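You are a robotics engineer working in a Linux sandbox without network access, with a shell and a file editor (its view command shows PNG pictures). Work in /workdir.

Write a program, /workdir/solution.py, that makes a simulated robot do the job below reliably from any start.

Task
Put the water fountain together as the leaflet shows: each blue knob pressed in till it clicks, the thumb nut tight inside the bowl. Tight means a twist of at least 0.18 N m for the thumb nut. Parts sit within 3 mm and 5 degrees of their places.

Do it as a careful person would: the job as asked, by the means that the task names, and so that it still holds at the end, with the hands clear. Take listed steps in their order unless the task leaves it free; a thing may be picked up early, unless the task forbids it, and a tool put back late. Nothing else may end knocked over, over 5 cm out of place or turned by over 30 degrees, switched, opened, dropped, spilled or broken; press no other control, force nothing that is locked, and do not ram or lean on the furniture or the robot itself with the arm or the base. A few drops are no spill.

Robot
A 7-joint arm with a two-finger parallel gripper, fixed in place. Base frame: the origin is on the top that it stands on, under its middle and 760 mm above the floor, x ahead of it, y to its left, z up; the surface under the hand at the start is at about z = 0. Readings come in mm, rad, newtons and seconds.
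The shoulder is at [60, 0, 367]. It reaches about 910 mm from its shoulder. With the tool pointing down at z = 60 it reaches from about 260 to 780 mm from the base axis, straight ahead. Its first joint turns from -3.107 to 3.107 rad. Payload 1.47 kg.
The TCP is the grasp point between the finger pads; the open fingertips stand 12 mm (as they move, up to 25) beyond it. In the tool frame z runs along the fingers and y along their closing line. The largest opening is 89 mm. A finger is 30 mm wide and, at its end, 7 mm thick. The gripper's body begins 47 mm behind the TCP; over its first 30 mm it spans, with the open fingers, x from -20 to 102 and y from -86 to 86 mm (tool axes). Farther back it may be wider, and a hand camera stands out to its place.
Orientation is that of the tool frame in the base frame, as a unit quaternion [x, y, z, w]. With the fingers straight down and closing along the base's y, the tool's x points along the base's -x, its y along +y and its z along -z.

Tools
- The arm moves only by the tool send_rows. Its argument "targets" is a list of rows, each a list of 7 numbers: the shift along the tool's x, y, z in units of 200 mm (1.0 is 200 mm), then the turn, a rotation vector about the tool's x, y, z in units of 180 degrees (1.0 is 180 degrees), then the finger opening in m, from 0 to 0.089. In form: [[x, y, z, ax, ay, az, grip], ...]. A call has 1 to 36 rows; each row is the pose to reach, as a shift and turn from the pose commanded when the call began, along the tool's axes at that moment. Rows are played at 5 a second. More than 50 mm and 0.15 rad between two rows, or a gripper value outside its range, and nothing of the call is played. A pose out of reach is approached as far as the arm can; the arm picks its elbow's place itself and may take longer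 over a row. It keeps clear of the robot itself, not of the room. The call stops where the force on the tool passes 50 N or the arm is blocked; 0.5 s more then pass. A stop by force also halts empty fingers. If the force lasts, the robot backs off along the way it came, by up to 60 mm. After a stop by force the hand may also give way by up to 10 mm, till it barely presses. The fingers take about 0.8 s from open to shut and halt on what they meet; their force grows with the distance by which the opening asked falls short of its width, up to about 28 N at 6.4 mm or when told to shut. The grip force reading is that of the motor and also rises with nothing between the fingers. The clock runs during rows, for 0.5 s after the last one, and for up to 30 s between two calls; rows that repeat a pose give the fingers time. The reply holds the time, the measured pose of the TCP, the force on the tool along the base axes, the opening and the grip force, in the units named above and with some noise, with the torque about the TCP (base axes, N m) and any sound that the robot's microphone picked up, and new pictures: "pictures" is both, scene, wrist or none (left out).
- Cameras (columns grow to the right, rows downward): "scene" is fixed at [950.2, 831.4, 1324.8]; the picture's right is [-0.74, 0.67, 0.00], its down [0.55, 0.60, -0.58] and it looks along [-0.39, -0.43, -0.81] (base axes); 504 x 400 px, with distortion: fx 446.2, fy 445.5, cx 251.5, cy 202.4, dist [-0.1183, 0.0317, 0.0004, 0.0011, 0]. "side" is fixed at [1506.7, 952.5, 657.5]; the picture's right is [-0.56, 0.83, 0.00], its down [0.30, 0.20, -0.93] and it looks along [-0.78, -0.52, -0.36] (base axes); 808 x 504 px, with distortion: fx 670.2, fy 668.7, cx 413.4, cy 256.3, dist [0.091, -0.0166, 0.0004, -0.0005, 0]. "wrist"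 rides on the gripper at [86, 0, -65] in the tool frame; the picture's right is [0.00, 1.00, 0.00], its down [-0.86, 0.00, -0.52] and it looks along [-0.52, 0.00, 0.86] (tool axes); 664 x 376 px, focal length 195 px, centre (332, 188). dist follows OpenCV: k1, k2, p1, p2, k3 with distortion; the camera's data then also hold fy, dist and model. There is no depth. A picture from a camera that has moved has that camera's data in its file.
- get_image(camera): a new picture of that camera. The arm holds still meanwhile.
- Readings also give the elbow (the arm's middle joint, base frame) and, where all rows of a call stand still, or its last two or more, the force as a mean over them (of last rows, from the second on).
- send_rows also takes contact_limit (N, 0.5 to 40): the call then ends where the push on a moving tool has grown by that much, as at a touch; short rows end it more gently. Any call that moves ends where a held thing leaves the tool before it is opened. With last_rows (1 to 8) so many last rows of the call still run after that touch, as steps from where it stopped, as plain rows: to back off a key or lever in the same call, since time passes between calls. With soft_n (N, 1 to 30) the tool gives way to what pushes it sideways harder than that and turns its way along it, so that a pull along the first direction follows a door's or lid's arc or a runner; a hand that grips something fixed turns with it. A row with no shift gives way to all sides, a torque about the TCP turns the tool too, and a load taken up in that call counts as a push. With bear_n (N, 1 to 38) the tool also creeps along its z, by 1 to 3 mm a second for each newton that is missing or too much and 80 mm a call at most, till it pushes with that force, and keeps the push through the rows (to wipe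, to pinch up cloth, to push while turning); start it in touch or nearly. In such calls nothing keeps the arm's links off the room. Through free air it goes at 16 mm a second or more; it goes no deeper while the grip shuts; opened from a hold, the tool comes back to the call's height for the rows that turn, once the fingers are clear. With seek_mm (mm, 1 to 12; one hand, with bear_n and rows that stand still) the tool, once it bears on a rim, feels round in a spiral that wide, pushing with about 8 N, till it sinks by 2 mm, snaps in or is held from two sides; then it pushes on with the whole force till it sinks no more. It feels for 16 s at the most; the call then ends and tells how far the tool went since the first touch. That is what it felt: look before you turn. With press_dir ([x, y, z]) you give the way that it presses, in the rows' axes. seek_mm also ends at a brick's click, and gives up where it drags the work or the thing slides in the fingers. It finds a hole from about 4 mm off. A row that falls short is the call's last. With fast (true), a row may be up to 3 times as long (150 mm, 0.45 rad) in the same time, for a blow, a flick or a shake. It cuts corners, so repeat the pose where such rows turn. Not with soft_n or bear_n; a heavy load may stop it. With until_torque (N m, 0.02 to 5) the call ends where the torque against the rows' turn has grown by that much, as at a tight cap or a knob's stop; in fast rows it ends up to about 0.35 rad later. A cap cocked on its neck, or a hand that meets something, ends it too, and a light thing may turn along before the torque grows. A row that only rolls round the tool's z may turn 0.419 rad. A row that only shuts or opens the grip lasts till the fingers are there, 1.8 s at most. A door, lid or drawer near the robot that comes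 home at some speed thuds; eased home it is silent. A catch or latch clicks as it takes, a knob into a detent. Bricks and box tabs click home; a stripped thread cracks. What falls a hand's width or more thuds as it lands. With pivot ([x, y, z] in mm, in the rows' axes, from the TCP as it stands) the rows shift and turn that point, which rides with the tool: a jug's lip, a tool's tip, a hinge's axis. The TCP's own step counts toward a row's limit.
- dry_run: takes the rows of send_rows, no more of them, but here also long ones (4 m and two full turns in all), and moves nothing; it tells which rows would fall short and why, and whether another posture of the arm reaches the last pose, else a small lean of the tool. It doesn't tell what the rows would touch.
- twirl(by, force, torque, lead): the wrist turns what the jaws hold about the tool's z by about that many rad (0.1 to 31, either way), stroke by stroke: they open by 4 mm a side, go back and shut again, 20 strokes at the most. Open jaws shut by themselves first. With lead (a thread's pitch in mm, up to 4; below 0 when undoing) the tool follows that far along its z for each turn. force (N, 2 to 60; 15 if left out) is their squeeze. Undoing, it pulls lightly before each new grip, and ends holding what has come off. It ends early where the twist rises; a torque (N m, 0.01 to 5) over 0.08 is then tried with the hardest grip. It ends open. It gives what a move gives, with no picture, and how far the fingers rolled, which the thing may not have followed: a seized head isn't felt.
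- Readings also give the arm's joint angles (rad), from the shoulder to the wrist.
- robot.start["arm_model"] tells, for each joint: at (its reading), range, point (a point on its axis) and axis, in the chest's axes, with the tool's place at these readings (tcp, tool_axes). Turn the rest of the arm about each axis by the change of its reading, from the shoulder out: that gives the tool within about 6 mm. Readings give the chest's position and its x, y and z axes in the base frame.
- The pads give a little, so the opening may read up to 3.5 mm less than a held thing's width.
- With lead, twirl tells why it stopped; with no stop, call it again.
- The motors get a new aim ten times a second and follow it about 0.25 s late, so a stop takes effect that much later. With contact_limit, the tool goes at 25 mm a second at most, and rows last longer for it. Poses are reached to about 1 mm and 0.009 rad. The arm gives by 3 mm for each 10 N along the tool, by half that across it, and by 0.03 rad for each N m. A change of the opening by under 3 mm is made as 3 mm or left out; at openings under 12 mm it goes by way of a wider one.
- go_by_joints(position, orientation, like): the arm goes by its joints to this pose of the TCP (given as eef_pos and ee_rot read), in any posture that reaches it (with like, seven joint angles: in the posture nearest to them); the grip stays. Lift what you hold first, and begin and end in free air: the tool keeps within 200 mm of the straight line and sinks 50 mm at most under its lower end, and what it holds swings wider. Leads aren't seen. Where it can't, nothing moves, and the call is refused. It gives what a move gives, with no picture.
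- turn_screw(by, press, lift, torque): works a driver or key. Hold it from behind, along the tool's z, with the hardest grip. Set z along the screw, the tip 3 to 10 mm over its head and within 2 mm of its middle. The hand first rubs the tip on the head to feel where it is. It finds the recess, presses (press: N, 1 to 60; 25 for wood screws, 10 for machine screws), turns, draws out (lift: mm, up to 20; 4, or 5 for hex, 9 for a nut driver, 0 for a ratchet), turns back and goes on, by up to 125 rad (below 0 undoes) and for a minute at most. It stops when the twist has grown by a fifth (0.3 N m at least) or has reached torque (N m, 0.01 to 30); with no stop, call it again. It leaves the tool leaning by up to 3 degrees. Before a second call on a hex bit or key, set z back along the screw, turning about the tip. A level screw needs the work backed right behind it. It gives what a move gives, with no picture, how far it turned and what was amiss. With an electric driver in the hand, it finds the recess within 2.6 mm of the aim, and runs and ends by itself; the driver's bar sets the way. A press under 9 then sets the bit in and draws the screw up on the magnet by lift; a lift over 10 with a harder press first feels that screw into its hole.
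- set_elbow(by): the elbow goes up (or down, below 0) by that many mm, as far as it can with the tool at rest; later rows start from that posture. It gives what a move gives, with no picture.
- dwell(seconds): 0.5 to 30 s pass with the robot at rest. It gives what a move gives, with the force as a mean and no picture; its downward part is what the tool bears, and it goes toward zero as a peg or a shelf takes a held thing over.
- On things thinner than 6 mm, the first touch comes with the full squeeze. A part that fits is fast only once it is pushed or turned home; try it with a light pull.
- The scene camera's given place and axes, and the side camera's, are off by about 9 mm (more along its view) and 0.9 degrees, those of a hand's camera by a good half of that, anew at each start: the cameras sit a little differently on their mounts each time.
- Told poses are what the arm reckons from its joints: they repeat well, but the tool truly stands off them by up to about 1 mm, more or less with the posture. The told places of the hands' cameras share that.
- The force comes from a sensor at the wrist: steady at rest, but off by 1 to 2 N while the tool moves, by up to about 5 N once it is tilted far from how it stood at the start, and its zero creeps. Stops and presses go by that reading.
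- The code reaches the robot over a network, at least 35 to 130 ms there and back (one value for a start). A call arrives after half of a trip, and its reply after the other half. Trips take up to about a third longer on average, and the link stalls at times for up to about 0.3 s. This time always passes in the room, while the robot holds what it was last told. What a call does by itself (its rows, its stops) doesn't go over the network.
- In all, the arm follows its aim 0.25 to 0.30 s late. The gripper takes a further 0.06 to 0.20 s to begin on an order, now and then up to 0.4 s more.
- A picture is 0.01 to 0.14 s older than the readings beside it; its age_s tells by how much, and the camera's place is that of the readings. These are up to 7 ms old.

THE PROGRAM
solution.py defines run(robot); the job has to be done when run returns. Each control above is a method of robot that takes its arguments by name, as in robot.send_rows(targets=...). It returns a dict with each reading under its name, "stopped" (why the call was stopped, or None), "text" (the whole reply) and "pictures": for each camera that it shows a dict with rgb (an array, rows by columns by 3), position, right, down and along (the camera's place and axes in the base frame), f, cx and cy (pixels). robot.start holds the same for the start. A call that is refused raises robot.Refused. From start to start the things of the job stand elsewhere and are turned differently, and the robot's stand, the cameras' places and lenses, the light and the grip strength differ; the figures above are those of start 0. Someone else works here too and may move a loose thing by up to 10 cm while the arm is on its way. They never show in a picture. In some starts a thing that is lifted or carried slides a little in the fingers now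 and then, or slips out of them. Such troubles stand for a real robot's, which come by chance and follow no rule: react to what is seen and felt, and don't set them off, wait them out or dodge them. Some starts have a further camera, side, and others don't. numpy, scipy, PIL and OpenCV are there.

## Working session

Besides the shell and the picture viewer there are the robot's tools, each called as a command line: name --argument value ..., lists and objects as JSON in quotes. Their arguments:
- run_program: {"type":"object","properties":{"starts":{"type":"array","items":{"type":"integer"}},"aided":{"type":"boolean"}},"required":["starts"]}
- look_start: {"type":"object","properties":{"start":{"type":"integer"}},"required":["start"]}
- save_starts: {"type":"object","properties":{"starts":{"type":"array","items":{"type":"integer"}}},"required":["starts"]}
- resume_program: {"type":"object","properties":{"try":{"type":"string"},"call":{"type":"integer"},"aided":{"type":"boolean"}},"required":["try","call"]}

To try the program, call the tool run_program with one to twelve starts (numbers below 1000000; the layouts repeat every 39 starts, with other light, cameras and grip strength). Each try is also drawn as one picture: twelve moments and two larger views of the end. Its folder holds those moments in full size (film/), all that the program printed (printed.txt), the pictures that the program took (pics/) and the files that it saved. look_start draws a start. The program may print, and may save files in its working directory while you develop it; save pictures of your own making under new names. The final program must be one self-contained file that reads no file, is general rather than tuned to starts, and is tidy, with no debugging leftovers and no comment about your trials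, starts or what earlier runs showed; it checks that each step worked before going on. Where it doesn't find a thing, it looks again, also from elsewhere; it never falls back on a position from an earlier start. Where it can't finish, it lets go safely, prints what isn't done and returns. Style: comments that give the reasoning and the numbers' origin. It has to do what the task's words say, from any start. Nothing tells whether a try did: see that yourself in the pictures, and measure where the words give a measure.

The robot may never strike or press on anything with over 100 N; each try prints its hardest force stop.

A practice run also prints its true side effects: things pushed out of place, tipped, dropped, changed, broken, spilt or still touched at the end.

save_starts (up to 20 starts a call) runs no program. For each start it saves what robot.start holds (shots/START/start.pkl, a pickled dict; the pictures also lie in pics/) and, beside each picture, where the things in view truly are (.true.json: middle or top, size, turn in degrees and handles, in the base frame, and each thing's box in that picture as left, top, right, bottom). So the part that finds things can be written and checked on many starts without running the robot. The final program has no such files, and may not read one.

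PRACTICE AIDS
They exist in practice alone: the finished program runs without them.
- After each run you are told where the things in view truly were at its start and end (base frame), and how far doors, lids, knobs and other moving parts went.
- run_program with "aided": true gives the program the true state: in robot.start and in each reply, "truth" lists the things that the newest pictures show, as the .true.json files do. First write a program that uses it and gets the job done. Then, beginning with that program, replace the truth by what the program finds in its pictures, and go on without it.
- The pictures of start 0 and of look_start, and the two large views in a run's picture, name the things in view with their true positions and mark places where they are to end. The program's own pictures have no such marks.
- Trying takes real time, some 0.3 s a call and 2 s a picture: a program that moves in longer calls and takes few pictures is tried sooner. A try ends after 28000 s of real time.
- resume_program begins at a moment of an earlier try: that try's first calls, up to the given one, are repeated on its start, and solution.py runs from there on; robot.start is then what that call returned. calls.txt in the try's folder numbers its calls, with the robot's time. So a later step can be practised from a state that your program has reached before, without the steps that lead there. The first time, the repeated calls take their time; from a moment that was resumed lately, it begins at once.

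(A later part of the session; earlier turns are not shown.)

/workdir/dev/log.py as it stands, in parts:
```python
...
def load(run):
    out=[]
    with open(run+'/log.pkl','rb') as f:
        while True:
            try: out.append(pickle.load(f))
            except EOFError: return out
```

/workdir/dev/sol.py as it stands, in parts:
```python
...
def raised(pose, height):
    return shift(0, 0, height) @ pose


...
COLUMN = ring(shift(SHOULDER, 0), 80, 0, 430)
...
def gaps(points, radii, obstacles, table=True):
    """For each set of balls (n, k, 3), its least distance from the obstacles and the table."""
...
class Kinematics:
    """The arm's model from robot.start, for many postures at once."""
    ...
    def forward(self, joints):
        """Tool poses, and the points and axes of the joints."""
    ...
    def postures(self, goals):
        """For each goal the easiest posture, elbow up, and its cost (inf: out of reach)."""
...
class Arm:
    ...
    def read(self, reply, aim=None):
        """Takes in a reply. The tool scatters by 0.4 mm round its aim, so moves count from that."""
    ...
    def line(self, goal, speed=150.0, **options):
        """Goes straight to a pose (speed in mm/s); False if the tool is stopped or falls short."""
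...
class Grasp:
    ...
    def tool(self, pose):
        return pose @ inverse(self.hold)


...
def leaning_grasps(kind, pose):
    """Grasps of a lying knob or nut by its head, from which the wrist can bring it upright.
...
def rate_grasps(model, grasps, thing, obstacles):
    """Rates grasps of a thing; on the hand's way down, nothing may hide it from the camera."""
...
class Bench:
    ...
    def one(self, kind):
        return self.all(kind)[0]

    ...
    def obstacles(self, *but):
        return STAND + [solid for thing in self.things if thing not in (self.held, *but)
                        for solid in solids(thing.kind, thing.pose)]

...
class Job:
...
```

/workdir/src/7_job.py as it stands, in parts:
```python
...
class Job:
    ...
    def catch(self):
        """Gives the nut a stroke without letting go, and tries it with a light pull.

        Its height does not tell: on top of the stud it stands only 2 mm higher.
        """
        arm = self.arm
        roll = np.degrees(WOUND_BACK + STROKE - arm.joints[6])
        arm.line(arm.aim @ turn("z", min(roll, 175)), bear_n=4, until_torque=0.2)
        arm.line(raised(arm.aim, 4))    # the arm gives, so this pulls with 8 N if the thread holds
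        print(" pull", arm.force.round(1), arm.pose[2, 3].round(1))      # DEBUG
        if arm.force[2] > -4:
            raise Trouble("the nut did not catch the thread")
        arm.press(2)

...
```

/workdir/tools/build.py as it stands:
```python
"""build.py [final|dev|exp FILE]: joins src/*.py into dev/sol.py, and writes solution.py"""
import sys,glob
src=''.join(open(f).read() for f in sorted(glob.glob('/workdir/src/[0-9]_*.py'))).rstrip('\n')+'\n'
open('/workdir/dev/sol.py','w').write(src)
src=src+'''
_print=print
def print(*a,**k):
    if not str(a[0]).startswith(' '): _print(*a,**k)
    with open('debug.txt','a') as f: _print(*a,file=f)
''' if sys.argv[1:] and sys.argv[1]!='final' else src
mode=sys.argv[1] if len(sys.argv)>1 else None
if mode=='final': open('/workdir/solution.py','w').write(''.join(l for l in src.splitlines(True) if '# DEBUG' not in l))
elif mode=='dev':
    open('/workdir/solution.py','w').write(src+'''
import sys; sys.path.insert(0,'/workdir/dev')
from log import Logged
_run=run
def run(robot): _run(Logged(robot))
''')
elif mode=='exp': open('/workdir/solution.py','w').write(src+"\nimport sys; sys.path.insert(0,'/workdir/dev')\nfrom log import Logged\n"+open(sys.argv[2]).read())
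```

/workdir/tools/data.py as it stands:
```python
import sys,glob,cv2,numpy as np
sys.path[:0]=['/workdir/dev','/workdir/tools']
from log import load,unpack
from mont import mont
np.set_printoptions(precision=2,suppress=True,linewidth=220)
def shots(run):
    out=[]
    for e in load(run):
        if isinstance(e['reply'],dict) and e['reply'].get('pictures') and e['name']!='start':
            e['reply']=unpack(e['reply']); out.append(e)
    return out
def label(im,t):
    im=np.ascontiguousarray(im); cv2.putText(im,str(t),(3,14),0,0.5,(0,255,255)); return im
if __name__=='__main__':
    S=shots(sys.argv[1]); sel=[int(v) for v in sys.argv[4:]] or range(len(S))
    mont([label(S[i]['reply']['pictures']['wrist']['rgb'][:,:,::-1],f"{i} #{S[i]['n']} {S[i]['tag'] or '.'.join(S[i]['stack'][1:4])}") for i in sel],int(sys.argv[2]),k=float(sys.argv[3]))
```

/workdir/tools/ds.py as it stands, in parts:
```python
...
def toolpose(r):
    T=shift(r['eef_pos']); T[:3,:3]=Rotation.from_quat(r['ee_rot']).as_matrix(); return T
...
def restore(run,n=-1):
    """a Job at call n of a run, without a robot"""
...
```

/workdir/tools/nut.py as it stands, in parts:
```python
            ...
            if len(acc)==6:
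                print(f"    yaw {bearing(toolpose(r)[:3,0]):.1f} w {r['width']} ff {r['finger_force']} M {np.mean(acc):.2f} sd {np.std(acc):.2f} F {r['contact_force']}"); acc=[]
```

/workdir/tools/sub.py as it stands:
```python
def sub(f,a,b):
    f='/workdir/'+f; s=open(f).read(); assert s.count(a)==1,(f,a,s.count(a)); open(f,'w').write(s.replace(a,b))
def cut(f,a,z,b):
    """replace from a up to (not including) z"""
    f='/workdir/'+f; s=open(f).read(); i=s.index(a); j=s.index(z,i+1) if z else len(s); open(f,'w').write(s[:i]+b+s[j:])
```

```bash
cd /workdir && cat > /tmp/s5.py <<'E'
import sys,glob,os; sys.path.insert(0,'/workdir/tools')
from ds import *
np.set_printoptions(suppress=True,precision=2,linewidth=200)
rows=[]
for run in sorted(glob.glob('/workdir/runs/0[123][0-9]_*')):
    k=int(os.path.basename(run)[:3])
    if k<17 or not os.path.exists(run+'/log.pkl'): continue
    A=load(run); L=[e for e in A if isinstance(e['reply'],dict)]
    if 'arm_model' not in L[0]['reply']: continue
    K=Kinematics(L[0]['reply'])
    J=np.array([e['reply']['joint angles'] for e in L]); P=K.forward(J)[1]
    g=gaps(P[:,5:6],np.zeros(1),[COLUMN],table=False)
    i=g.argmin()
    if g[i]<125: print(os.path.basename(run),L[i]['n'],'.'.join(L[i]['stack'][-4:]),J[i],P[i,5].round(),g[i].round(),(g<110).sum())
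E
python /tmp/s5.py; cat /tmp/t2.py
```

```text
017_start12 227 step.take.look.send [-0.71  0.19  0.01  2.9   0.05  0.06  1.6 ] [ 215. -132.  307.] 123.0 0
017_start9 147 step.take.line.send [ 0.77 -0.17  0.04  2.93  0.08  0.31 -0.35] [198. 146. 374.] 121.0 0
019_start103 213 step.take.go.travel [ 0.49 -0.38 -0.01  2.93  0.41  0.93  0.56] [232.  90. 417.] 115.0 0
019_start104 311 put_on.step.line.send [-0.21 -0.42 -0.04  2.91 -0.03  0.65 -1.53] [253. -49. 432.] 119.0 0
020_start119 336 let_go.jaws.send.call [ 0.16 -0.13 -0.08  2.95  0.17  0.35 -2.2 ] [254.  16. 364.] 115.0 0
020_start129 396 take.jaws.send.call [-0.73 -0.18  0.02  2.93  0.01  0.39  1.64] [ 212. -131.  377.] 120.0 0
022_start196 58 bring.lower.line.send [ 0.01 -0.45  0.04  3.07  0.03  0.52  0.79] [218.   7. 395.] 78.0 9
022_start199 297 step.take.line.send [-0.58  1.    0.    2.63  0.23 -1.29  0.14] [ 213. -101.  143.] 103.0 10
022_start200 246 put_on.step.line.send [-0.19 -0.45 -0.02  2.93 -0.02  0.66 -1.5 ] [248. -40. 432.] 112.0 0
023_start196 41 find_foot.look_from.look.send [-0.38 -0.46 -0.05  2.93  0.3   0.81 -2.24] [233. -79. 434.] 111.0 0
023_start211 63 fasten.release.line.send [ 0.2  -0.62 -0.03  3.08 -0.02  0.67 -0.65] [206.  24. 418.] 68.0 14
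024_start214 254 step.take.go.travel [ 0.88 -0.17  0.    2.92 -0.16  0.35  1.05] [189. 157. 377.] 124.0 0
024_start215 204 take.look_from.look.send [ 0.89 -0.3  -0.02  3.02  0.15  0.44 -1.96] [172. 133. 381.] 94.0 3
024_start216 134 take.look_from.look.send [ 0.76 -0.32  0.03  3.07  0.02  0.31  0.01] [173. 114. 374.] 80.0 25
025_start237 489 put_on.step.line.send [-0.36 -0.59  0.04  3.02  0.04  0.71  1.48] [216. -51. 431.] 84.0 11
025_start240 298 step.take.look.send [-0.3   0.17 -0.01  2.95 -0.02  0.03 -2.12] [238. -55. 307.] 106.0 10
025_start241 270 go.travel.line.send [ 0.46 -0.53  0.32  3.07  1.06  0.63  1.17] [171. 109. 403.] 75.0 18
025_start242 262 go.travel.line.send [ 0.73 -0.56 -0.01  3.   -0.67  0.74 -1.24] [187. 111. 432.] 88.0 6
025_start249 181 go.travel.line.send [ 0.79 -0.44  0.14  2.9  -0.02  0.65  1.19] [178. 161. 438.] 120.0 0
026_start235 61 fasten.release.line.send [ 0.05 -0.62 -0.03  3.05 -0.02  0.7  -0.74] [215.   4. 427.] 75.0 40
026_start250 63 fasten.release.line.send [ 0.2  -0.65 -0.    3.08 -0.02  0.69 -0.59] [204.  29. 423.] 67.0 57
026_start251 131 take.look_from.go.travel [ 1.18 -0.52  0.03  2.94 -0.45  0.99 -0.79] [125. 173. 443.] 106.0 2
026_start253 146 step.take.jaws.send [ 0.86 -0.17  0.03  2.92 -0.15  0.35  1.06] [187. 158. 377.] 123.0 0
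026_start255 107 take.look_from.look.send [ 0.76 -0.33  0.02  3.08  0.03  0.32 -0.05] [171. 110. 374.] 77.0 24
027_start265 144 step.take.go.travel [ 0.73 -0.29  0.01  3.04  0.16  0.35 -1.01] [185. 115. 376.] 90.0 53
027_start267 1218 glance.look_from.go.travel [-0.01 -0.65 -0.07  3.08 -0.78  0.59 -1.52] [206. -13. 422.] 66.0 73
027_start268 91 put_on.step.line.send [ 0.86 -0.38 -0.07  3.1   0.08  0.37 -0.96] [166. 107. 377.] 71.0 17
027_start274 295 fasten.release.line.send [ 0.06 -0.7  -0.01  3.05 -0.02  0.77 -0.72] [209.   7. 438.] 70.0 45
028_start267 137 glance.look_from.look.send [ 0.89 -0.23  0.02  3.01  1.24  0.19 -1.74] [170. 140. 372.] 98.0 2
028_start271 186 go.travel.line.send [ 0.73 -0.55  0.01  2.97  0.33  0.72 -1.72] [190. 121. 438.] 97.0 6
029_start275 66 glance.look_from.go.travel [ 0.85 -0.56  0.02  3.   -1.1   0.47 -1.42] [169. 130. 433.] 90.0 1
029_start276 234 step.take.go.travel [-0.36 -0.59  0.04  3.02  0.04  0.71  1.48] [214. -51. 431.] 82.0 11
030_start301 273 fasten.settle.press.send [ 0.34 -0.39  0.01  2.97  0.    0.56  0.09] [234.  64. 410.] 105.0 10
030_start304 146 step.take.go.travel [ 0.73 -0.29  0.01  3.04  0.17  0.35 -1.06] [185. 114. 376.] 89.0 50
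031_start313 146 glance.look_from.go.travel [ 0.48 -0.43 -0.02  3.09  0.47  0.71 -2.46] [197.  68. 388.] 73.0 44
031_start316 361 step.take.look.send [-0.66  0.84  0.06  2.73  0.23 -1.24  0.07] [213. -99. 179.] 102.0 11
031_start317 263 put_on.step.line.send [-0.18 -0.45 -0.02  2.93 -0.01  0.66 -1.5 ] [248. -38. 431.] 112.0 0
031_start318 222 put_on.step.line.send [-0.24 -0.23 -0.07  2.98 -0.04  0.39 -2.1 ] [238. -57. 377.] 107.0 10
034_start316 371 step.take.line.send [-0.62  1.    0.01  2.64  0.2  -1.3   0.11] [ 209. -103.  143.] 101.0 11
034_start319 142 step.take.go.travel [ 0.5  -0.41  0.    3.1   0.43  0.52 -2.07] [192.  73. 384.] 71.0 14
034_start320 269 go.travel.line.send [ 0.73 -0.56 -0.01  3.   -0.68  0.74 -1.24] [186. 110. 431.] 88.0 6
039_start399 148 glance.look_from.go.travel [ 1.1  -0.35 -0.01  2.96 -0.01  0.46  0.01] [147. 167. 404.] 109.0 3
039_start401 349 go.travel.line.send [-0.   -0.3   0.32  3.05  1.56 -0.87 -0.45] [219.  51. 375.] 87.0 6
039_start402 210 step.take.line.send [-0.72  0.19  0.01  2.9   0.02  0.06  1.62] [ 214. -132.  307.] 122.0 0
import sys; sys.path.insert(0,'/workdir/tools')
from ds import *
W=pickle.load(open('/workdir/dev/worlds.pkl','rb'))
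for s in range(39):
    M=Kinematics(pickle.load(open(f'/workdir/shots/{s}/start.pkl','rb')))
    w=[list(x) for x in W[s]]; foot=[p for k,p in w if k=='foot'][0]; out=[]
    def best(i,fam,skip=()):
        k,p=w[i]; G=fam(k,p)
        if not G: return -np.inf
        obs=STAND+[o for j,(kk,pp) in enumerate(w) if j!=i and j not in skip and pp is not None for o in solids(kk,pp)]
        return rate_grasps(M,G,Thing(k,p),obs).max()
    t=time.time()
    for kind,z in (('cross',99),('knob',125),('washer',137),('bowl',145),('nut',149),('sieve',204),('lid',216)):
        todo=[i for i,(k,p) in enumerate(w) if k==kind]; n=0
        while todo:
            for name,fam in (('T',top_grasps),('L',leaning_grasps),('F',freeing_grasps)):
                sc=[best(i,fam) for i in todo]
                if np.isfinite(max(sc)): break
            i=todo.pop(int(np.argmax(sc)))
            if not np.isfinite(max(sc)):
                why=[w[j][0] for j in range(len(w)) if j!=i and max(best(i,f,(j,)) for f in (top_grasps,freeing_grasps))>-np.inf]
                out.append(f'{kind}:NONE{w[i][1][:2,3].round()}{why}')
            elif name=='F' or max(sc)<-1.8: out.append(f'{kind}:{name}{max(sc):.1f}')
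            w[i][1]=foot@(SOCKETS[n] if kind=='knob' else np.eye(4))@shift(0,0,z); n+=1
    out and print(s,round(time.time()-t),*out,flush=True)
```

```bash
cd /workdir
python tools/build.py dev
```

```text
(no output)
```

run_program --starts '[410,413,414,415,416,440]' --aided true

```text
start 410: the program ran to its end; ended at 874 s after 434 calls; force stops 0; side effects: none; picture: runs/041_start410/film.png
truly, at the start (base frame, mm): fountain foot middle [328.0, 104.0, 80.0], turned 86.0 degrees; tap cross middle [392.0, -107.0, 19.0], turned 145.0 degrees; cork washer middle [370.0, -437.0, 4.0], turned 33.0 degrees; glass bowl middle [193.0, -199.0, 38.0], turned 90.0 degrees; ice sieve middle [335.0, 425.0, 16.0], turned 90.0 degrees; domed lid middle [380.0, 262.0, 33.0], turned 90.0 degrees; tap knob middle [235.0, 271.0, 12.0], turned 155.0 degrees; tap knob middle [284.0, 262.0, 12.0], turned -65.0 degrees; tap knob middle [332.0, 524.0, 12.0], turned -86.0 degrees; tap knob middle [259.0, 570.0, 12.0], turned 123.0 degrees; thumb nut middle [265.0, -321.0, 16.0], turned 88.0 degrees; knob holder middle [210.0, 440.0, 10.0], turned 180.0 degrees
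truly, at the end (base frame, mm): fountain foot middle [328.0, 104.0, 80.0], turned 86.0 degrees; tap cross middle [329.0, 104.0, 118.0], turned 176.0 degrees; cork washer middle [329.0, 104.0, 141.0], turned 134.0 degrees; glass bowl middle [329.0, 104.0, 182.0], turned -139.0 degrees; ice sieve middle [329.0, 105.0, 220.0], turned 57.0 degrees; domed lid middle [328.0, 104.0, 248.0], turned 101.0 degrees; tap knob middle [322.0, 12.0, 142.0], turned -64.0 degrees; tap knob middle [237.0, 110.0, 142.0], turned 71.0 degrees; tap knob middle [421.0, 98.0, 142.0], turned 10.0 degrees; tap knob middle [335.0, 196.0, 142.0], turned 26.0 degrees; thumb nut middle [328.0, 104.0, 174.0], turned 56.0 degrees
The fountain is put together.

start 413: the program ran to its end; ended at 1078 s after 581 calls; force stops 0; side effects: none; picture: runs/041_start413/film.png
truly, at the start (base frame, mm): fountain foot middle [386.0, 97.0, 80.0], turned 87.0 degrees; tap cross middle [421.0, -124.0, 19.0], turned 133.0 degrees; cork washer middle [389.0, -334.0, 4.0], turned 95.0 degrees; glass bowl middle [245.0, -230.0, 38.0], turned 90.0 degrees; ice sieve middle [379.0, 422.0, 16.0], turned 96.0 degrees; domed lid middle [430.0, 262.0, 33.0], turned 90.0 degrees; tap knob middle [261.0, 249.0, 12.0], turned 54.0 degrees; tap knob middle [336.0, 241.0, 12.0], turned -8.0 degrees; tap knob middle [347.0, 579.0, 12.0], turned 158.0 degrees; tap knob middle [262.0, 589.0, 12.0], turned 106.0 degrees; thumb nut middle [317.0, -382.0, 16.0], turned 4.0 degrees
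truly, at the end (base frame, mm): fountain foot middle [386.0, 98.0, 80.0], turned 87.0 degrees; tap cross middle [386.0, 98.0, 118.0], turned 177.0 degrees; cork washer middle [387.0, 97.0, 141.0], turned -164.0 degrees; glass bowl middle [386.0, 98.0, 182.0], turned -139.0 degrees; ice sieve middle [387.0, 98.0, 220.0], turned 46.0 degrees; domed lid middle [387.0, 97.0, 248.0], turned 86.0 degrees; tap knob middle [294.0, 103.0, 142.0], turned -68.0 degrees; tap knob middle [478.0, 93.0, 142.0], turned -33.0 degrees; tap knob middle [391.0, 190.0, 142.0], turned 28.0 degrees; tap knob middle [381.0, 6.0, 142.0], turned -63.0 degrees; thumb nut middle [386.0, 98.0, 174.0], turned 57.0 degrees
With the knob: a knob did not click.
The fountain is put together.

start 414: the program ran to its end; ended at 1178 s after 591 calls; force stops 0; side effects: none; picture: runs/041_start414/film.png
truly, at the start (base frame, mm): fountain foot middle [338.0, 58.0, 80.0], turned 91.0 degrees; tap cross middle [381.0, -157.0, 19.0], turned 134.0 degrees; cork washer middle [328.0, -299.0, 4.0], turned 103.0 degrees; glass bowl middle [195.0, -212.0, 38.0], turned 90.0 degrees; ice sieve middle [335.0, 375.0, 16.0], turned 90.0 degrees; domed lid middle [374.0, 221.0, 33.0], turned 90.0 degrees; tap knob middle [303.0, 476.0, 12.0], turned -49.0 degrees; tap knob middle [234.0, 162.0, 12.0], turned 0.0 degrees; tap knob middle [254.0, 394.0, 12.0], turned -77.0 degrees; tap knob middle [254.0, 484.0, 12.0], turned -120.0 degrees; thumb nut middle [302.0, -436.0, 16.0], turned -12.0 degrees
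truly, at the end (base frame, mm): fountain foot middle [338.0, 58.0, 80.0], turned 91.0 degrees; tap cross middle [338.0, 58.0, 118.0], turned -179.0 degrees; cork washer middle [338.0, 58.0, 141.0], turned -152.0 degrees; glass bowl middle [338.0, 58.0, 182.0], turned -150.0 degrees; ice sieve middle [338.0, 58.0, 220.0], turned 51.0 degrees; domed lid middle [338.0, 58.0, 248.0], turned 92.0 degrees; tap knob middle [430.0, 59.0, 142.0], turned 11.0 degrees; tap knob middle [339.0, -34.0, 142.0], turned -31.0 degrees; tap knob middle [246.0, 56.0, 142.0], turned -149.0 degrees; tap knob middle [337.0, 150.0, 142.0], turned 47.0 degrees; thumb nut middle [338.0, 58.0, 174.0], turned 49.0 degrees
With the sieve: a part slipped in the fingers.
With the sieve: a part slipped out of the fingers.
With the sieve: a part slipped out of the fingers.
The fountain is put together.

start 415: the program ran to its end; ended at 907 s after 447 calls; force stops 0; side effects: none; picture: runs/041_start415/film.png
truly, at the start (base frame, mm): fountain foot middle [344.0, 50.0, 80.0], turned 92.0 degrees; tap cross middle [389.0, -160.0, 19.0], turned 139.0 degrees; cork washer middle [239.0, -399.0, 4.0], turned 97.0 degrees; glass bowl middle [195.0, -280.0, 38.0], turned 90.0 degrees; ice sieve middle [328.0, 379.0, 16.0], turned 90.0 degrees; domed lid middle [332.0, 218.0, 33.0], turned 85.0 degrees; tap knob middle [205.0, 522.0, 12.0], turned -173.0 degrees; tap knob middle [352.0, 493.0, 12.0], turned 129.0 degrees; tap knob middle [204.0, 145.0, 12.0], turned -5.0 degrees; tap knob middle [309.0, 511.0, 12.0], turned 45.0 degrees; thumb nut middle [319.0, -353.0, 16.0], turned -63.0 degrees; knob holder middle [210.0, 390.0, 10.0], turned -180.0 degrees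; leaflet middle [45.0, 467.0, 133.0], turned 81.0 degrees
truly, at the end (base frame, mm): fountain foot middle [344.0, 50.0, 80.0], turned 92.0 degrees; tap cross middle [345.0, 51.0, 118.0], turned -178.0 degrees; cork washer middle [345.0, 50.0, 141.0], turned -100.0 degrees; glass bowl middle [345.0, 50.0, 182.0], turned -163.0 degrees; ice sieve middle [344.0, 50.0, 220.0], turned 47.0 degrees; domed lid middle [344.0, 50.0, 248.0], turned 55.0 degrees; tap knob middle [348.0, -41.0, 142.0], turned -13.0 degrees; tap knob middle [437.0, 54.0, 142.0], turned 9.0 degrees; tap knob middle [253.0, 48.0, 142.0], turned 61.0 degrees; tap knob middle [342.0, 143.0, 142.0], turned 62.0 degrees; thumb nut middle [344.0, 50.0, 174.0], turned 47.0 degrees
The fountain is put together.

start 416: the program ran to its end; ended at 1043 s after 533 calls; force stops 0; side effects: none; picture: runs/041_start416/film.png
truly, at the start (base frame, mm): fountain foot middle [392.0, 197.0, 80.0], turned 86.0 degrees; tap cross middle [415.0, 0.0, 19.0], turned 135.0 degrees; cork washer middle [349.0, -202.0, 4.0], turned 128.0 degrees; glass bowl middle [268.0, -50.0, 38.0], turned 78.0 degrees; ice sieve middle [385.0, 525.0, 16.0], turned 90.0 degrees; domed lid middle [430.0, 362.0, 33.0], turned 90.0 degrees; tap knob middle [289.0, 647.0, 12.0], turned -73.0 degrees; tap knob middle [337.0, 362.0, 12.0], turned -51.0 degrees; tap knob middle [287.0, 351.0, 12.0], turned 45.0 degrees; tap knob middle [294.0, 473.0, 12.0], turned -119.0 degrees; thumb nut middle [310.0, -278.0, 16.0], turned 141.0 degrees
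truly, at the end (base frame, mm): fountain foot middle [392.0, 197.0, 80.0], turned 86.0 degrees; tap cross middle [393.0, 197.0, 118.0], turned 175.0 degrees; cork washer middle [393.0, 198.0, 141.0], turned -117.0 degrees; glass bowl middle [393.0, 197.0, 182.0], turned 29.0 degrees; ice sieve middle [393.0, 197.0, 220.0], turned 56.0 degrees; domed lid middle [393.0, 197.0, 248.0], turned 101.0 degrees; tap knob middle [484.0, 190.0, 142.0], turned -33.0 degrees; tap knob middle [400.0, 289.0, 142.0], turned 86.0 degrees; tap knob middle [385.0, 105.0, 142.0], turned 10.0 degrees; tap knob middle [301.0, 204.0, 142.0], turned 56.0 degrees; thumb nut middle [392.0, 197.0, 174.0], turned -33.0 degrees
With the knob: a part slipped in the fingers.
The fountain is put together.

start 440: the program ran to its end; ended at 1055 s after 540 calls; force stops 0; side effects: none; picture: runs/041_start440/film.png
truly, at the start (base frame, mm): fountain foot middle [380.0, 199.0, 80.0], turned 96.0 degrees; tap cross middle [415.0, 0.0, 19.0], turned 135.0 degrees; cork washer middle [382.0, -325.0, 4.0], turned -110.0 degrees; glass bowl middle [245.0, -130.0, 38.0], turned 90.0 degrees; ice sieve middle [385.0, 525.0, 16.0], turned 90.0 degrees; domed lid middle [425.0, 375.0, 33.0], turned 91.0 degrees; tap knob middle [318.0, 366.0, 12.0], turned 95.0 degrees; tap knob middle [402.0, 632.0, 12.0], turned 19.0 degrees; tap knob middle [262.0, 346.0, 12.0], turned 7.0 degrees; tap knob middle [299.0, 665.0, 12.0], turned -169.0 degrees; thumb nut middle [349.0, -195.0, 16.0], turned -146.0 degrees
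truly, at the end (base frame, mm): fountain foot middle [381.0, 199.0, 80.0], turned 96.0 degrees; tap cross middle [381.0, 200.0, 118.0], turned -174.0 degrees; cork washer middle [381.0, 199.0, 141.0], turned -15.0 degrees; glass bowl middle [381.0, 199.0, 182.0], turned 67.0 degrees; ice sieve middle [381.0, 199.0, 220.0], turned 62.0 degrees; domed lid middle [382.0, 200.0, 248.0], turned 76.0 degrees; tap knob middle [289.0, 190.0, 142.0], turned 81.0 degrees; tap knob middle [391.0, 108.0, 142.0], turned -24.0 degrees; tap knob middle [371.0, 291.0, 142.0], turned 81.0 degrees; tap knob middle [472.0, 210.0, 142.0], turned -9.0 degrees; thumb nut middle [381.0, 199.0, 174.0], turned -26.0 degrees
With the nut: the arm did not get through (out of reach).
With the nut: the arm did not get through (out of reach).
The fountain is put together.
```

```bash
cd /workdir; grep -h "pull\|twists" runs/041_*/debug.txt; grep -B6 -A12 "did not click" runs/041_start413/debug.txt; python - <<'E'
import sys; sys.path.insert(0,'tools')
from ds import *
L=load('runs/041_start413')
print([e['n'] for e in L if 'click' in e['stack']], [e['n'] for e in L if 'let_go' in e['stack']])
L=load('runs/041_start414')
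print([e['n'] for e in L if 'let_go' in e['stack']])
E
```

```text
 pull [ 3.3  0.9 -7.5] 210.9
 twists [0.   0.19 0.12 0.2  0.3  0.45]
 pull [ 1.8  3.  -6.6] 210.5
 twists [0.   0.32 0.27 0.27 0.3  0.28 0.29 0.27 0.31 0.32 0.27 0.19 0.21 0.2
 pull [ 3.6  0.9 -7.1] 211.0
 twists [0.   0.24 0.3  0.33]
 pull [ 3.1  1.7 -6.8] 210.3
 twists [0.   0.11 0.26 0.32 0.39]
 pull [ 3.1  1.4 -6. ] 210.5
 twists [0.   0.22 0.23 0.08 0.07 0.27 0.29 0.28 0.35]
 pull [-0.9  3.2 -4.4] 210.0
 twists [0.   0.1  0.28 0.26 0.3  0.31 0.39]
 snap 22
 sockets 0.32 [-1.1  0.9]
 near knob [0.43 0.36]
 pitch 10 [ 0.6  0.  -0.6]
 over knob 8.9 1.7 0.01
 over knob 1.7 -5.9 0.01
With the knob: a knob did not click.
 foot [-0.9 -1. ] 0.51
 sockets 0.31 [-1.   1.1]
 near knob [0.56 0.57]
 pitch 3 [0.1 0.  0.2]
 over knob -1.9 8.2 0.08
 snap 26
 near washer [0.71 0.71]
 over washer -0.4 -1.1 0.47
 released -0.6 0.43 0.8
 near bowl [0.56 0.55]
 over bowl 0.5 -0.4 0.25
 released -0.3 0.32 0.7
[85, 86, 87, 88, 89, 90, 119, 120, 121, 122, 123, 159, 160, 161, 162, 198, 199, 200, 201, 202, 203, 204, 205, 265, 266, 267, 268, 269] [206, 207, 208, 209, 210, 211, 212, 213, 214, 215, 216, 580, 581]
[495, 496, 497, 527, 528, 590, 591]
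```

```bash
cd /workdir && python tools/tr.py runs/041_start413 174 217 knob | cut -c1-300; python - <<'E'
import sys; sys.path.insert(0,'tools')
from ds import *
print([e['n'] for e in load('runs/041_start440') if 'catch' in e['stack']])
E
```

```text
174 316s look_from.go.travel  [469.6 271.7 166.9] F [ 0.2 -0.3  0.1] w 34.7  
175 318s look_from.go.travel  [326.  310.3 192.2] F [0.  0.  0.1] w 34.7  
176 319s look_from.go.travel  [195.9 293.6 192.4] F [0.2 0.1 0.1] w 34.7  
177 320s travel.line.send  [195.4 294.  132.5] F [-0.3  0.3 -0.3] w 34.7  
178 321s look_from.look.send  [195.5 293.8 132.6] F [-0.   0.3 -0. ] w 34.7  knob[-0.5  1.5 -0. ] t0 knob[-1.5  1.1  0.7] t90 knob[-0.6  0.5 -0. ] t0 knob[-0.6  1.3 -0. ] t0
179 322s take.go.travel  [253.  238.1 132.8] F [0.1 0.2 0.1] w 34.7  
180 323s take.jaws.send  [252.9 238.3 132.8] F [0.  0.3 0. ] w 34.7  
181 324s take.look.send  [252.9 238.3 132.8] F [0.  0.3 0. ] w 34.7  knob[-0.5  1.5 -0. ] t0 knob[-1.5  1.1  0.7] t90 knob[-0.6  0.5 -0. ] t0 knob[-0.6  1.3 -0. ] t0
182 325s take.line.send  [252.1 237.7 132.5] F [0.2 0.3 0.1] w 34.7  
183 330s take.line.send {'contact_limit': 6} [252.8 237.9  62.8] F [0.1 0.3 0.2] w 34.7  
184 331s take.look.send  [252.7 237.8  62.9] F [0.  0.3 0.1] w 34.7  knob[-0.5  1.5 -0. ] t0 knob[-0.4  0.7  0.7] t90 knob[-0.6  0.5 -0. ] t0 knob[-0.6  1.3 -0. ] t0
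185 332s take.line.send  [252.8 237.8  62.9] F [0.  0.4 0.3] w 34.7  
186 335s take.line.send {'contact_limit': 6} [253.  237.7  27.9] F [ 0.   0.4 -0.2] w 34.7  
187 337s take.jaws.send  [253.  237.7  27.8] F [-0.   0.2  0.2] w 23.2  
188 339s step.line.send  [253.2 237.8 133.1] F [ 0.   0.8 -0.3] w 23.2  
189 340s travel.line.send  [252.9 237.5 253.2] F [ 0.   0.4 -0.2] w 23.2  
190 342s lower.go.travel  [264.6 170.5 230.5] F [0.6 0.9 1.5] w 23.2  
191 343s lower.go.travel  [299.3 115.  253. ] F [1.3 1.7 3.6] w 23.2  
192 344s travel.line.send  [299.1 115.1 206.1] F [1.5 1.4 3.7] w 23.2  
193 348s lower.line.send {'contact_limit': 4} [298.8 114.9 168. ] F [0.9 1.5 5.4] w 23.2 stopped in row 15: the force on the tool changed by as much as was asked; the commanded pose now lies on the row's line, as far along as the tool got 
194 350s settle.press.send {'bear_n': 7} [299.  114.6 167.8] F [0.6 1.5 6.7] w 23.2  
195 351s arrived.look.send  [299.  114.6 167.8] F [0.5 1.5 7.1] w 23.2  knob[-1.5  1.5  6. ] t3 *knob[ 0.2  2.3 -0.9] t16 knob[-1.6  0.5 -0. ] t3 knob[-0.6  1.3  2. ] t3
196 363s settle.press.send {'bear_n': 8, 'seek_mm': 3} [297.2 110.3 160.5] F [ 0.7  0.2 10.9] w 22.9 the tool went since the first touch: [-1.8, -4.1, -7.0] | stopped in row 10: it sank and bears again, or is held from two sides; the commanded pose is now the measured one 
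197 364s arrived.look.send  [297.2 110.3 160.5] F [1.5 1.2 6.3] w 22.9  knob[-1.5  0.5  6. ] t3 *knob[-0.1  1.8 -0.7] t15 knob[-0.6  0.5  2. ] t3 knob[-1.6  1.3 -0. ] t3
198 367s click.press.send {'bear_n': 10} [297.2 110.4 160.2] F [1.2 1.2 9.2] w 22.9  
199 369s click.press.send {'bear_n': 14} [297.2 110.5 159.9] F [ 0.8  1.3 13.2] w 22.9  
200 372s click.press.send {'bear_n': 18} [297.2 110.4 159.4] F [ 0.5  1.4 17.2] w 22.9  
201 375s click.press.send {'bear_n': 22} [296.8 110.7 158.8] F [ 0.2  1.5 21.1] w 22.9  
202 377s click.press.send {'bear_n': 26} [297.  110.6 158.1] F [-0.3  1.6 24.8] w 22.9  
203 380s click.press.send {'bear_n': 30} [296.7 111.1 156.7] F [-0.8  1.7 28.8] w 22.9  
204 382s click.press.send {'bear_n': 34} [297.  111.1 154.7] F [-2.8  2.8 31.8] w 22.9  
205 385s click.press.send {'bear_n': 38} [297.2 111.5 149.2] F [-2.7  3.1 33.6] w 22.9  
206 387s let_go.line.send {'contact_limit': 8} [297.7 111.2 160.5] F [4.  3.5 0.2] w 22.9  
207 389s let_go.line.send  [296.5 111.  266.5] F [1.4 1.7 3.4] w 22.9  
208 391s travel.line.send  [296.5 111.  280.5] F [1.3 1.6 3.6] w 22.9  
209 393s lower.go.travel  [360.3  91.4 260.3] F [1.2 1.1 3. ] w 22.9  
210 394s lower.go.travel  [430.3  50.4 253.4] F [0.6 0.7 2.2] w 22.9  
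211 396s lower.go.travel  [498.7 -19.1 259.2] F [0.6 0.2 1. ] w 22.9  
212 397s lower.go.travel  [ 552.1 -119.6  280.4] F [0.5 0.2 0.5] w 22.9  
213 399s travel.line.send  [ 552.3 -119.1  129. ] F [0.3 0.4 1.3] w 22.9  
214 407s lower.line.send {'contact_limit': 4} [ 551.4 -119.6   29.6] F [0.  0.3 1.6] w 22.9 stopped in row 36: the force on the tool changed by as much as was asked; the commanded pose now lies on the row's line, as far along as the tool got 
215 408s release.jaws.send  [ 551.4 -119.6   29.5] F [0.2 0.2 1.1] w 35.3  
216 410s release.line.send  [ 552.  -118.8  134.5] F [0.3 0.1 0.9] w 35.3  
217 412s look_from.go.travel  [536.3 244.2 238.3] F [0.2 0.8 0.3] w 35.3  
[393, 394, 395]
```

```bash
cd /workdir && for d in runs/0[234]*; do [ -f $d/debug.txt ] && echo -n "$(basename $d | cut -c10-): $(grep '^ snap' $d/debug.txt | awk '{printf "%s ",$2}')| "; done; echo; python tools/tr.py runs/041_start440 390 396 nut | cut -c1-200; grep -h "did not click" runs/0[234]*/printed.txt | wc -l
```

```text
196: 18 18 18 | 199: 18 26 22 22 | 200: 14 14 26 18 | 205: 26 26 18 14 | 206: 18 18 18 18 | 209: 22 10 14 18 | 196: | 211: | 212: | 213: | 214: 26 26 26 26 | 215: 14 26 22 14 | 216: 26 14 18 18 | 234: 18 18 22 22 | 237: 18 18 14 22 | 240: 18 18 18 26 | 241: 22 18 26 22 | 242: 26 18 18 22 | 249: 26 18 18 18 | 235: 26 14 14 14 | 250: 18 18 26 14 | 251: 26 14 22 22 | 252: 26 18 22 18 | 253: 26 22 14 18 | 255: 22 10 18 14 | 264: 18 18 18 18 | 265: 22 18 18 26 | 266: 14 26 10 26 | 267: 22 26 | 268: 18 22 26 14 | 274: 10 14 22 18 | 266: 26 10 | 267: 22 26 26 14 | 269: 18 22 18 26 | 270: 10 22 22 22 | 271: 18 14 14 26 | 272: 18 18 18 18 | 275: 26 18 26 18 | 276: 18 18 14 14 | 295: 22 18 26 26 | 266: 18 26 10 26 | 300: 22 14 26 30 | 301: 14 18 14 18 | 302: 18 18 18 26 | 303: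 14 26 14 26 | 304: 22 18 18 22 | 312: 22 26 14 22 | 313: 14 14 26 18 | 314: 14 26 14 18 | 316: 14 14 26 18 | 317: 26 18 18 30 | 318: 14 18 18 26 | 314: | 314: | 314: 14 26 14 18 | 316: 14 18 26 18 | 319: 14 14 22 22 | 320: 22 18 14 22 | 314: | 319: | 319: | 319: | 399: 22 18 26 26 | 400: 26 18 18 14 | 401: 14 26 26 14 | 402: 22 18 14 18 | 403: 22 30 26 26 | 404: 26 22 26 22 | 401: | 410: 26 26 14 26 | 413: 30 26 22 26 | 414: 14 18 26 14 | 415: 26 18 14 14 | 416: 22 18 18 26 | 440: 18 14 14 14 | 
390 711s lower.line.send {'contact_limit': 4} [380.4 199.4 210.6] F [-2.1  1.8 -0.4] w 29.2 stopped in row 36: the force on the tool changed by as much as was asked; the commanded pose now lies on the
391 714s settle.press.send {'bear_n': 4} [380.4 199.4 210.6] F [-4.   1.3  3. ] w 29.2  
392 714s arrived.look.send  [380.4 199.4 210.6] F [-4.8  0.9  4.8] w 29.2  *nut[-0.4 -0.3  0.6] t0
393 720s catch.line.send {'bear_n': 4, 'until_torque': 0.2} [380.4 199.5 210. ] F [-3.8  1.2  2.7] w 29.2  
394 721s catch.line.send  [380.4 199.5 210. ] F [-0.9  3.2 -4.4] w 29.2  
395 724s catch.press.send {'bear_n': 2} [380.4 199.5 210. ] F [-3.4  1.8  1. ] w 29.2  
396 725s screw.jaws.send  [381.4 199.  209.9] F [-0.5  1.1 -0.4] w 43.2  
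1
```

```bash
cd /workdir && cat > /tmp/e6.py <<'E'
import sys; sys.path.insert(0,'/workdir/tools')
from sub import *
sub('src/7_job.py','''        arm.line(raised(arm.aim, 4))    # the arm gives, so this pulls with 8 N if the thread holds
''','''        arm.line(raised(arm.aim, 5))    # the arm gives: this pulls with about 9 N, or with the nut's 1.2
''')
E
python /tmp/e6.py; cat > /tmp/s6.py <<'E'
import sys,glob,os; sys.path.insert(0,'/workdir/tools')
from ds import *
np.set_printoptions(suppress=True,precision=1,linewidth=200)
for run in sorted(glob.glob('/workdir/runs/0[234][0-9]_*')):
    k=int(os.path.basename(run)[:3])
    if k<25 or k in (32,33,35,36,37,38,40) or not os.path.exists(run+'/log.pkl'): continue
    L=[e for e in load(run) if isinstance(e['reply'],dict)]
    ff=[e['reply']['finger_force'] for e in L if 'click' in e['stack']]
    out=[]; cur=[]
    for p,e in zip(L,L[1:]):
        if 'click' in e['stack']:
            if not cur: cur=[p['reply']['eef_pos'][2]]
            cur.append(e['reply']['eef_pos'][2]); N=e['kw']['bear_n']
        elif cur:
            if N>=26: out.append(f"{N}:{(cur[0]-cur[-2]):.1f}/{cur[0]-cur[-1]:.1f}")
            cur=[]
    tw=[l for l in open(run+'/debug.txt').read().replace('\n ',' ').split(']') if 'twists' in l]
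    tw=[max(map(float,t.split('twists [')[1].split())) for t in tw]
    print(os.path.basename(run),round(np.median(ff),1),*out,'twist',tw[-1:] )
E
python /tmp/s6.py | sort -k2 -n
```

```text
027_start267 27.7 26:2.8/4.6 twist []
025_start234 27.8 twist [0.34]
025_start240 27.8 26:2.6/4.6 twist [0.4]
025_start242 27.8 26:3.5/4.8 twist [0.41]
026_start235 27.8 26:3.1/5.3 twist [0.52]
026_start253 27.8 26:3.0/4.6 twist [0.35]
027_start266 27.8 26:3.3/4.7 26:2.7/4.2 twist [0.36]
027_start268 27.8 26:3.1/4.9 twist [0.33]
028_start271 27.8 26:2.9/4.2 twist [0.36]
028_start272 27.8 twist [0.34]
030_start301 27.8 twist [0.38]
030_start304 27.8 twist [0.37]
031_start316 27.8 26:3.5/5.0 twist [0.37]
031_start318 27.8 26:3.3/4.5 twist [0.44]
034_start314 27.8 26:2.8/4.5 twist [0.36]
039_start400 27.8 26:2.6/4.3 twist [0.33]
039_start401 27.8 26:2.8/4.3 26:2.9/4.6 twist [0.0]
039_start402 27.8 twist [0.34]
041_start414 27.8 26:3.1/4.8 twist [0.33]
041_start415 27.8 26:3.1/4.6 twist [0.39]
041_start440 27.8 twist [0.39]
025_start237 27.9 twist [0.34]
025_start241 27.9 26:2.8/4.4 twist [0.41]
025_start249 27.9 26:3.9/5.1 twist [0.36]
026_start250 27.9 26:5.5/7.3 twist [0.36]
026_start251 27.9 26:3.7/5.0 twist [0.37]
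027_start264 27.9 twist [0.36]
028_start270 27.9 twist [0.34]
030_start266 27.9 26:3.5/4.5 26:3.4/5.0 twist [0.42]
030_start300 27.9 26:2.9/8.4 30:3.4/8.0 twist [0.36]
030_start302 27.9 26:3.7/5.4 twist [0.34]
031_start312 27.9 26:3.2/4.1 twist [0.41]
031_start313 27.9 26:3.2/4.5 twist [0.41]
031_start317 27.9 26:4.0/6.1 30:3.7/10.0 twist [0.36]
034_start316 27.9 26:3.3/4.9 twist [0.39]
039_start404 27.9 26:3.2/5.0 26:3.1/5.3 twist [0.42]
041_start416 27.9 26:3.2/4.5 twist [0.35]
026_start252 28.0 26:2.9/4.6 twist [0.33]
026_start255 28.0 twist [0.38]
027_start265 28.0 26:2.7/4.2 twist [0.46]
027_start274 28.0 twist [0.35]
028_start266 28.0 26:3.2/4.6 twist []
028_start267 28.0 26:2.6/4.2 26:2.7/4.9 twist [0.38]
029_start275 28.0 26:3.6/4.6 26:4.1/6.0 twist [0.35]
029_start276 28.0 twist [0.33]
029_start295 28.0 26:2.9/4.3 26:3.2/8.2 twist [0.37]
030_start303 28.0 26:2.6/4.1 26:3.6/4.8 twist [0.39]
031_start314 28.0 26:3.0/4.7 twist [0.26]
034_start319 28.0 twist [0.39]
034_start320 28.0 twist [0.36]
039_start403 28.0 30:2.6/5.6 26:4.2/5.6 26:2.9/4.6 twist [0.37]
041_start410 28.0 26:2.6/4.1 26:3.3/5.1 26:3.2/4.5 twist [0.45]
041_start413 28.0 30:3.5/5.1 26:2.3/3.6 38:5.8/11.3 26:3.0/4.7 twist [0.45]
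028_start269 28.1 26:2.9/4.4 twist [0.42]
039_start399 28.1 26:3.0/4.2 26:5.3/7.5 twist [0.35]
```

```bash
cd /workdir && cat > /tmp/s7.py <<'E'
import sys,glob,os; sys.path.insert(0,'/workdir/tools')
from ds import *
for run in ('030_start300','031_start317','029_start295','026_start250','039_start399'):
    L=[e for e in load('/workdir/runs/'+run) if isinstance(e['reply'],dict)]
    cur=[]
    for p,e in zip(L,L[1:]):
        if 'click' in e['stack']:
            r=e['reply']; cur.append(f"{e['kw']['bear_n']}: z{r['eef_pos'][2]} F{r.get('mean force',r['contact_force'])[2]} w{r['width']}"+(' SNAP' if 'heard' in r['text'] else '')); T=toolpose(r); n=e['n']
        elif cur:
            if len(cur)>=5: print(run,n,'lean',round(np.degrees(np.arccos(-T[2,2]))),' | '.join(cur[1:]))
            cur=[]
E
python /tmp/s7.py
```

```text
030_start300 234 lean 52 14: z166.3 F13.17 w22.3 | 18: z165.5 F17.26 w22.3 | 22: z164.8 F21.32 w22.3 | 26: z159.3 F22.45 w22.3 SNAP
030_start300 301 lean 54 14: z164.6 F13.13 w22.3 | 18: z164.0 F17.17 w22.3 | 22: z163.5 F20.9 w22.3 | 26: z163.0 F25.03 w22.0 | 30: z158.4 F26.61 w22.9 SNAP
031_start317 88 lean 1 14: z162.9 F13.32 w22.0 | 18: z162.0 F16.91 w22.0 | 22: z160.8 F20.81 w22.0 | 26: z158.7 F24.35 w22.0 SNAP
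031_start317 224 lean 50 14: z167.5 F13.17 w22.4 | 18: z166.9 F17.3 w22.4 | 22: z166.1 F21.25 w22.4 | 26: z165.4 F25.13 w22.4 | 30: z159.1 F26.07 w22.4 SNAP
029_start295 164 lean 87 14: z152.0 F13.02 w22.8 | 18: z151.5 F16.96 w22.8 | 22: z150.4 F20.86 w22.8 | 26: z149.0 F24.8 w23.1 SNAP
029_start295 374 lean 51 14: z166.7 F13.36 w22.4 | 18: z166.2 F17.28 w22.4 | 22: z165.4 F21.04 w22.4 | 26: z160.4 F22.73 w22.4 SNAP
026_start250 169 lean 55 14: z161.8 F13.05 w22.8 | 18: z161.4 F17.18 w22.8 | 22: z160.7 F20.75 w22.8 | 26: z158.9 F24.27 w23.1 SNAP
039_start399 206 lean 87 14: z151.1 F12.89 w22.8 | 18: z150.2 F17.48 w22.8 | 22: z149.7 F21.14 w22.8 | 26: z148.5 F24.55 w23.2 SNAP
039_start399 303 lean 50 14: z165.6 F13.3 w22.0 | 18: z165.0 F17.11 w22.0 | 22: z161.9 F19.62 w22.4 | 26: z159.7 F24.42 w22.8 SNAP
```

```bash
cd /workdir && cat > /tmp/s8.py <<'E'
import sys,glob,os; sys.path.insert(0,'/workdir/tools')
from ds import *
np.set_printoptions(suppress=True,precision=2,linewidth=200)
J=restore('runs/041_start440',[e['n'] for e in load('runs/041_start440') if isinstance(e['reply'],dict) and 'body' in e['reply']['text']][0]-1)
t=J.bench.one('nut'); G=leaning_grasps('nut',t.pose); s=rate_grasps(J.arm.model,G,t,J.bench.obstacles(t)); print(s)
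for g,sc in zip(G,s):
    T=g.tool(t.pose)
    print(sc.round(2),*[J.arm.model.postures([raised(T,h)])[0][0] for h in (0,105,260)])
E
python /tmp/s8.py
```

```text
[ -inf  -inf -3.88 -4.38 -3.16 -3.66]
-inf [ 0.08  1.07 -0.1   2.8   0.62 -1.28  0.68] [-0.39 -0.08 -0.    2.94 -2.34  0.6   2.86] [-0.48 -0.92 -0.02  3.11 -1.11  0.41  1.42]
-inf [ 0.08  1.07 -0.1   2.8   0.62 -1.28  0.68] [-0.39 -0.08 -0.    2.94 -2.34  0.6   2.86] [-0.48 -0.92 -0.02  3.11 -1.11  0.41  1.42]
-3.88 [-0.19  0.55 -0.    2.8  -2.44  1.08 -2.97] [-0.29 -0.04 -0.    2.98 -2.33  0.78  2.96] [-0.46 -0.94 -0.02  3.14 -1.38  0.42  1.68]
-4.38 [-0.19  0.55 -0.    2.8  -2.44  1.08 -2.97] [-0.29 -0.04 -0.    2.98 -2.33  0.78  2.96] [-0.46 -0.94 -0.02  3.14 -1.38  0.42  1.68]
-3.16 [-0.08  0.65  0.    2.79 -2.35  1.23 -2.89] [-0.03  0.85  0.08  2.95  0.86 -1.48  0.52] [-0.4  -0.95 -0.01  3.16 -1.61  0.49  1.93]
-3.66 [-0.08  0.65  0.    2.79 -2.35  1.23 -2.89] [-0.03  0.85  0.08  2.95  0.86 -1.48  0.52] [-0.4  -0.95 -0.01  3.16 -1.61  0.49  1.93]
```

```bash
cd /workdir && python tools/tr.py runs/041_start414 490 498 sieve | cut -c1-250;  python tools/tr.py runs/041_start414 517 529 sieve | cut -c1-250; python tools/tr.py runs/041_start414 549 562 sieve | cut -c1-250
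```

```text
490 1010s take.line.send  [334.  375.5  72.2] F [-0.9 -0.6 -0.6] w 30.4  
491 1013s take.line.send {'contact_limit': 6} [334.4 375.1  37.2] F [-1.1 -0.8 -0.6] w 30.4  
492 1015s take.jaws.send  [334.4 375.2  37.2] F [-1.2 -0.8 -0.6] w 16.0  
493 1017s step.line.send  [334.5 374.9 142.2] F [-0.7 -0.8 -2. ] w 16.0  
494 1018s lower.go.travel  [525.2 296.2 191.9] F [-1.2 -0.5 -1. ] w 12.8  
495 1019s let_go.line.send {'contact_limit': 8} [524.7 297.3 191.4] F [-1.1 -0.6 -1.1] w 0.0 stopped in row 1: the held thing left the tool; the commanded pose is now the measured one 
496 1020s let_go.jaws.send  [524.7 297.4 191.4] F [-1.1 -0.6 -1. ] w 8.0  
497 1022s let_go.line.send  [524.2 297.  296.4] F [-0.9 -0.4 -0.7] w 8.0  
498 1024s look_from.go.travel  [411.7 419.9 320.3] F [-1.2 -0.4 -0.8] w 8.0  
517 1053s take.go.travel  [527.3 297.4 142.1] F [-1.  -0.6 -1. ] w 8.0  
518 1054s take.jaws.send  [527.3 297.5 142.1] F [-1.1 -0.6 -0.9] w 30.1  
519 1055s take.look.send  [527.3 297.5 142.1] F [-1.1 -0.6 -0.9] w 30.1  sieve[ 0.6 -0.6 -0. ] t0
520 1056s take.line.send  [527.3 297.5 142.1] F [-1.2 -0.6 -1. ] w 30.1  
521 1061s take.line.send {'contact_limit': 6} [527.1 297.   72.4] F [-1.2 -0.4 -0.6] w 30.1  
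522 1062s take.look.send  [527.1 297.1  72.6] F [-1.2 -0.4 -0.7] w 30.1  sieve[ 0.4 -0.5 -0. ] t0
523 1063s take.line.send  [527.1 297.1  72.5] F [-1.3 -0.3 -0.7] w 30.1  
524 1066s take.line.send {'contact_limit': 6} [527.2 297.   37.7] F [-1.1 -0.3 -0.2] w 30.1  
525 1068s take.jaws.send  [527.1 296.8  37.4] F [-1.1 -0.3 -0.4] w 16.0  
526 1069s step.line.send  [526.6 296.7 106.7] F [-1.2 -0.4 -0.8] w 0.0 stopped in row 5: the held thing left the tool; the commanded pose is now the measured one 
527 1070s let_go.jaws.send  [526.7 296.8 106.9] F [-0.8 -0.4 -0.8] w 8.0  
528 1073s let_go.line.send  [526.2 296.9 211.6] F [-1.2 -0.4 -0.6] w 8.0  
529 1075s look_from.go.travel  [413.6 423.6 277.5] F [-1.2 -0.3 -0.4] w 8.0  
549 1105s take.jaws.send  [528.8 297.6 141.9] F [-1.6 -0.4 -0.7] w 30.1  
550 1106s take.look.send  [528.8 297.6 141.9] F [-1.6 -0.4 -0.7] w 30.1  sieve[ 0.5 -0.6 -0. ] t0
551 1107s take.line.send  [528.8 297.6 141.9] F [-1.5 -0.5 -0.8] w 30.1  
552 1112s take.line.send {'contact_limit': 6} [528.8 297.4  71.7] F [-1.4 -0.2 -0.3] w 30.1  
553 1113s take.look.send  [528.8 297.4  72. ] F [-1.4 -0.2 -0.4] w 30.1  sieve[ 0.3 -0.3 -0. ] t0
554 1114s take.line.send  [528.8 297.4  71.9] F [-1.4 -0.2 -0.4] w 30.1  
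555 1117s take.line.send {'contact_limit': 6} [529.1 297.3  37.2] F [-1.4 -0.4 -0.5] w 30.1  
556 1118s take.jaws.send  [529.1 297.2  37. ] F [-1.3 -0.3 -0.4] w 16.0  
557 1120s step.line.send  [527.8 296.8 141.4] F [-1.2 -0.2 -1.9] w 16.0  
558 1122s lower.go.travel  [537.9 193.1 240.5] F [-1.3 -0.1 -1.5] w 16.0  
559 1124s lower.go.travel  [336.9  57.1 294.2] F [-1.2 -0.3 -1.5] w 16.0  
560 1125s lower.look.send  [337.1  57.5 294.2] F [-1.4 -0.4 -1.5] w 16.0  *sieve[-0.1 -0.5 -0.2] t0
561 1129s lower.line.send {'contact_limit': 4} [337.8  57.4 243.9] F [-1.7 -0.5  0. ] w 15.7 stopped in row 19: the force on the tool changed by as much as was asked; the commanded pose now lies on the row's line, as far along as the tool got 
562 1132s settle.press.send {'bear_n': 4} [338.   57.9 243.9] F [-1.7 -0.7  3. ] w 15.7  
```

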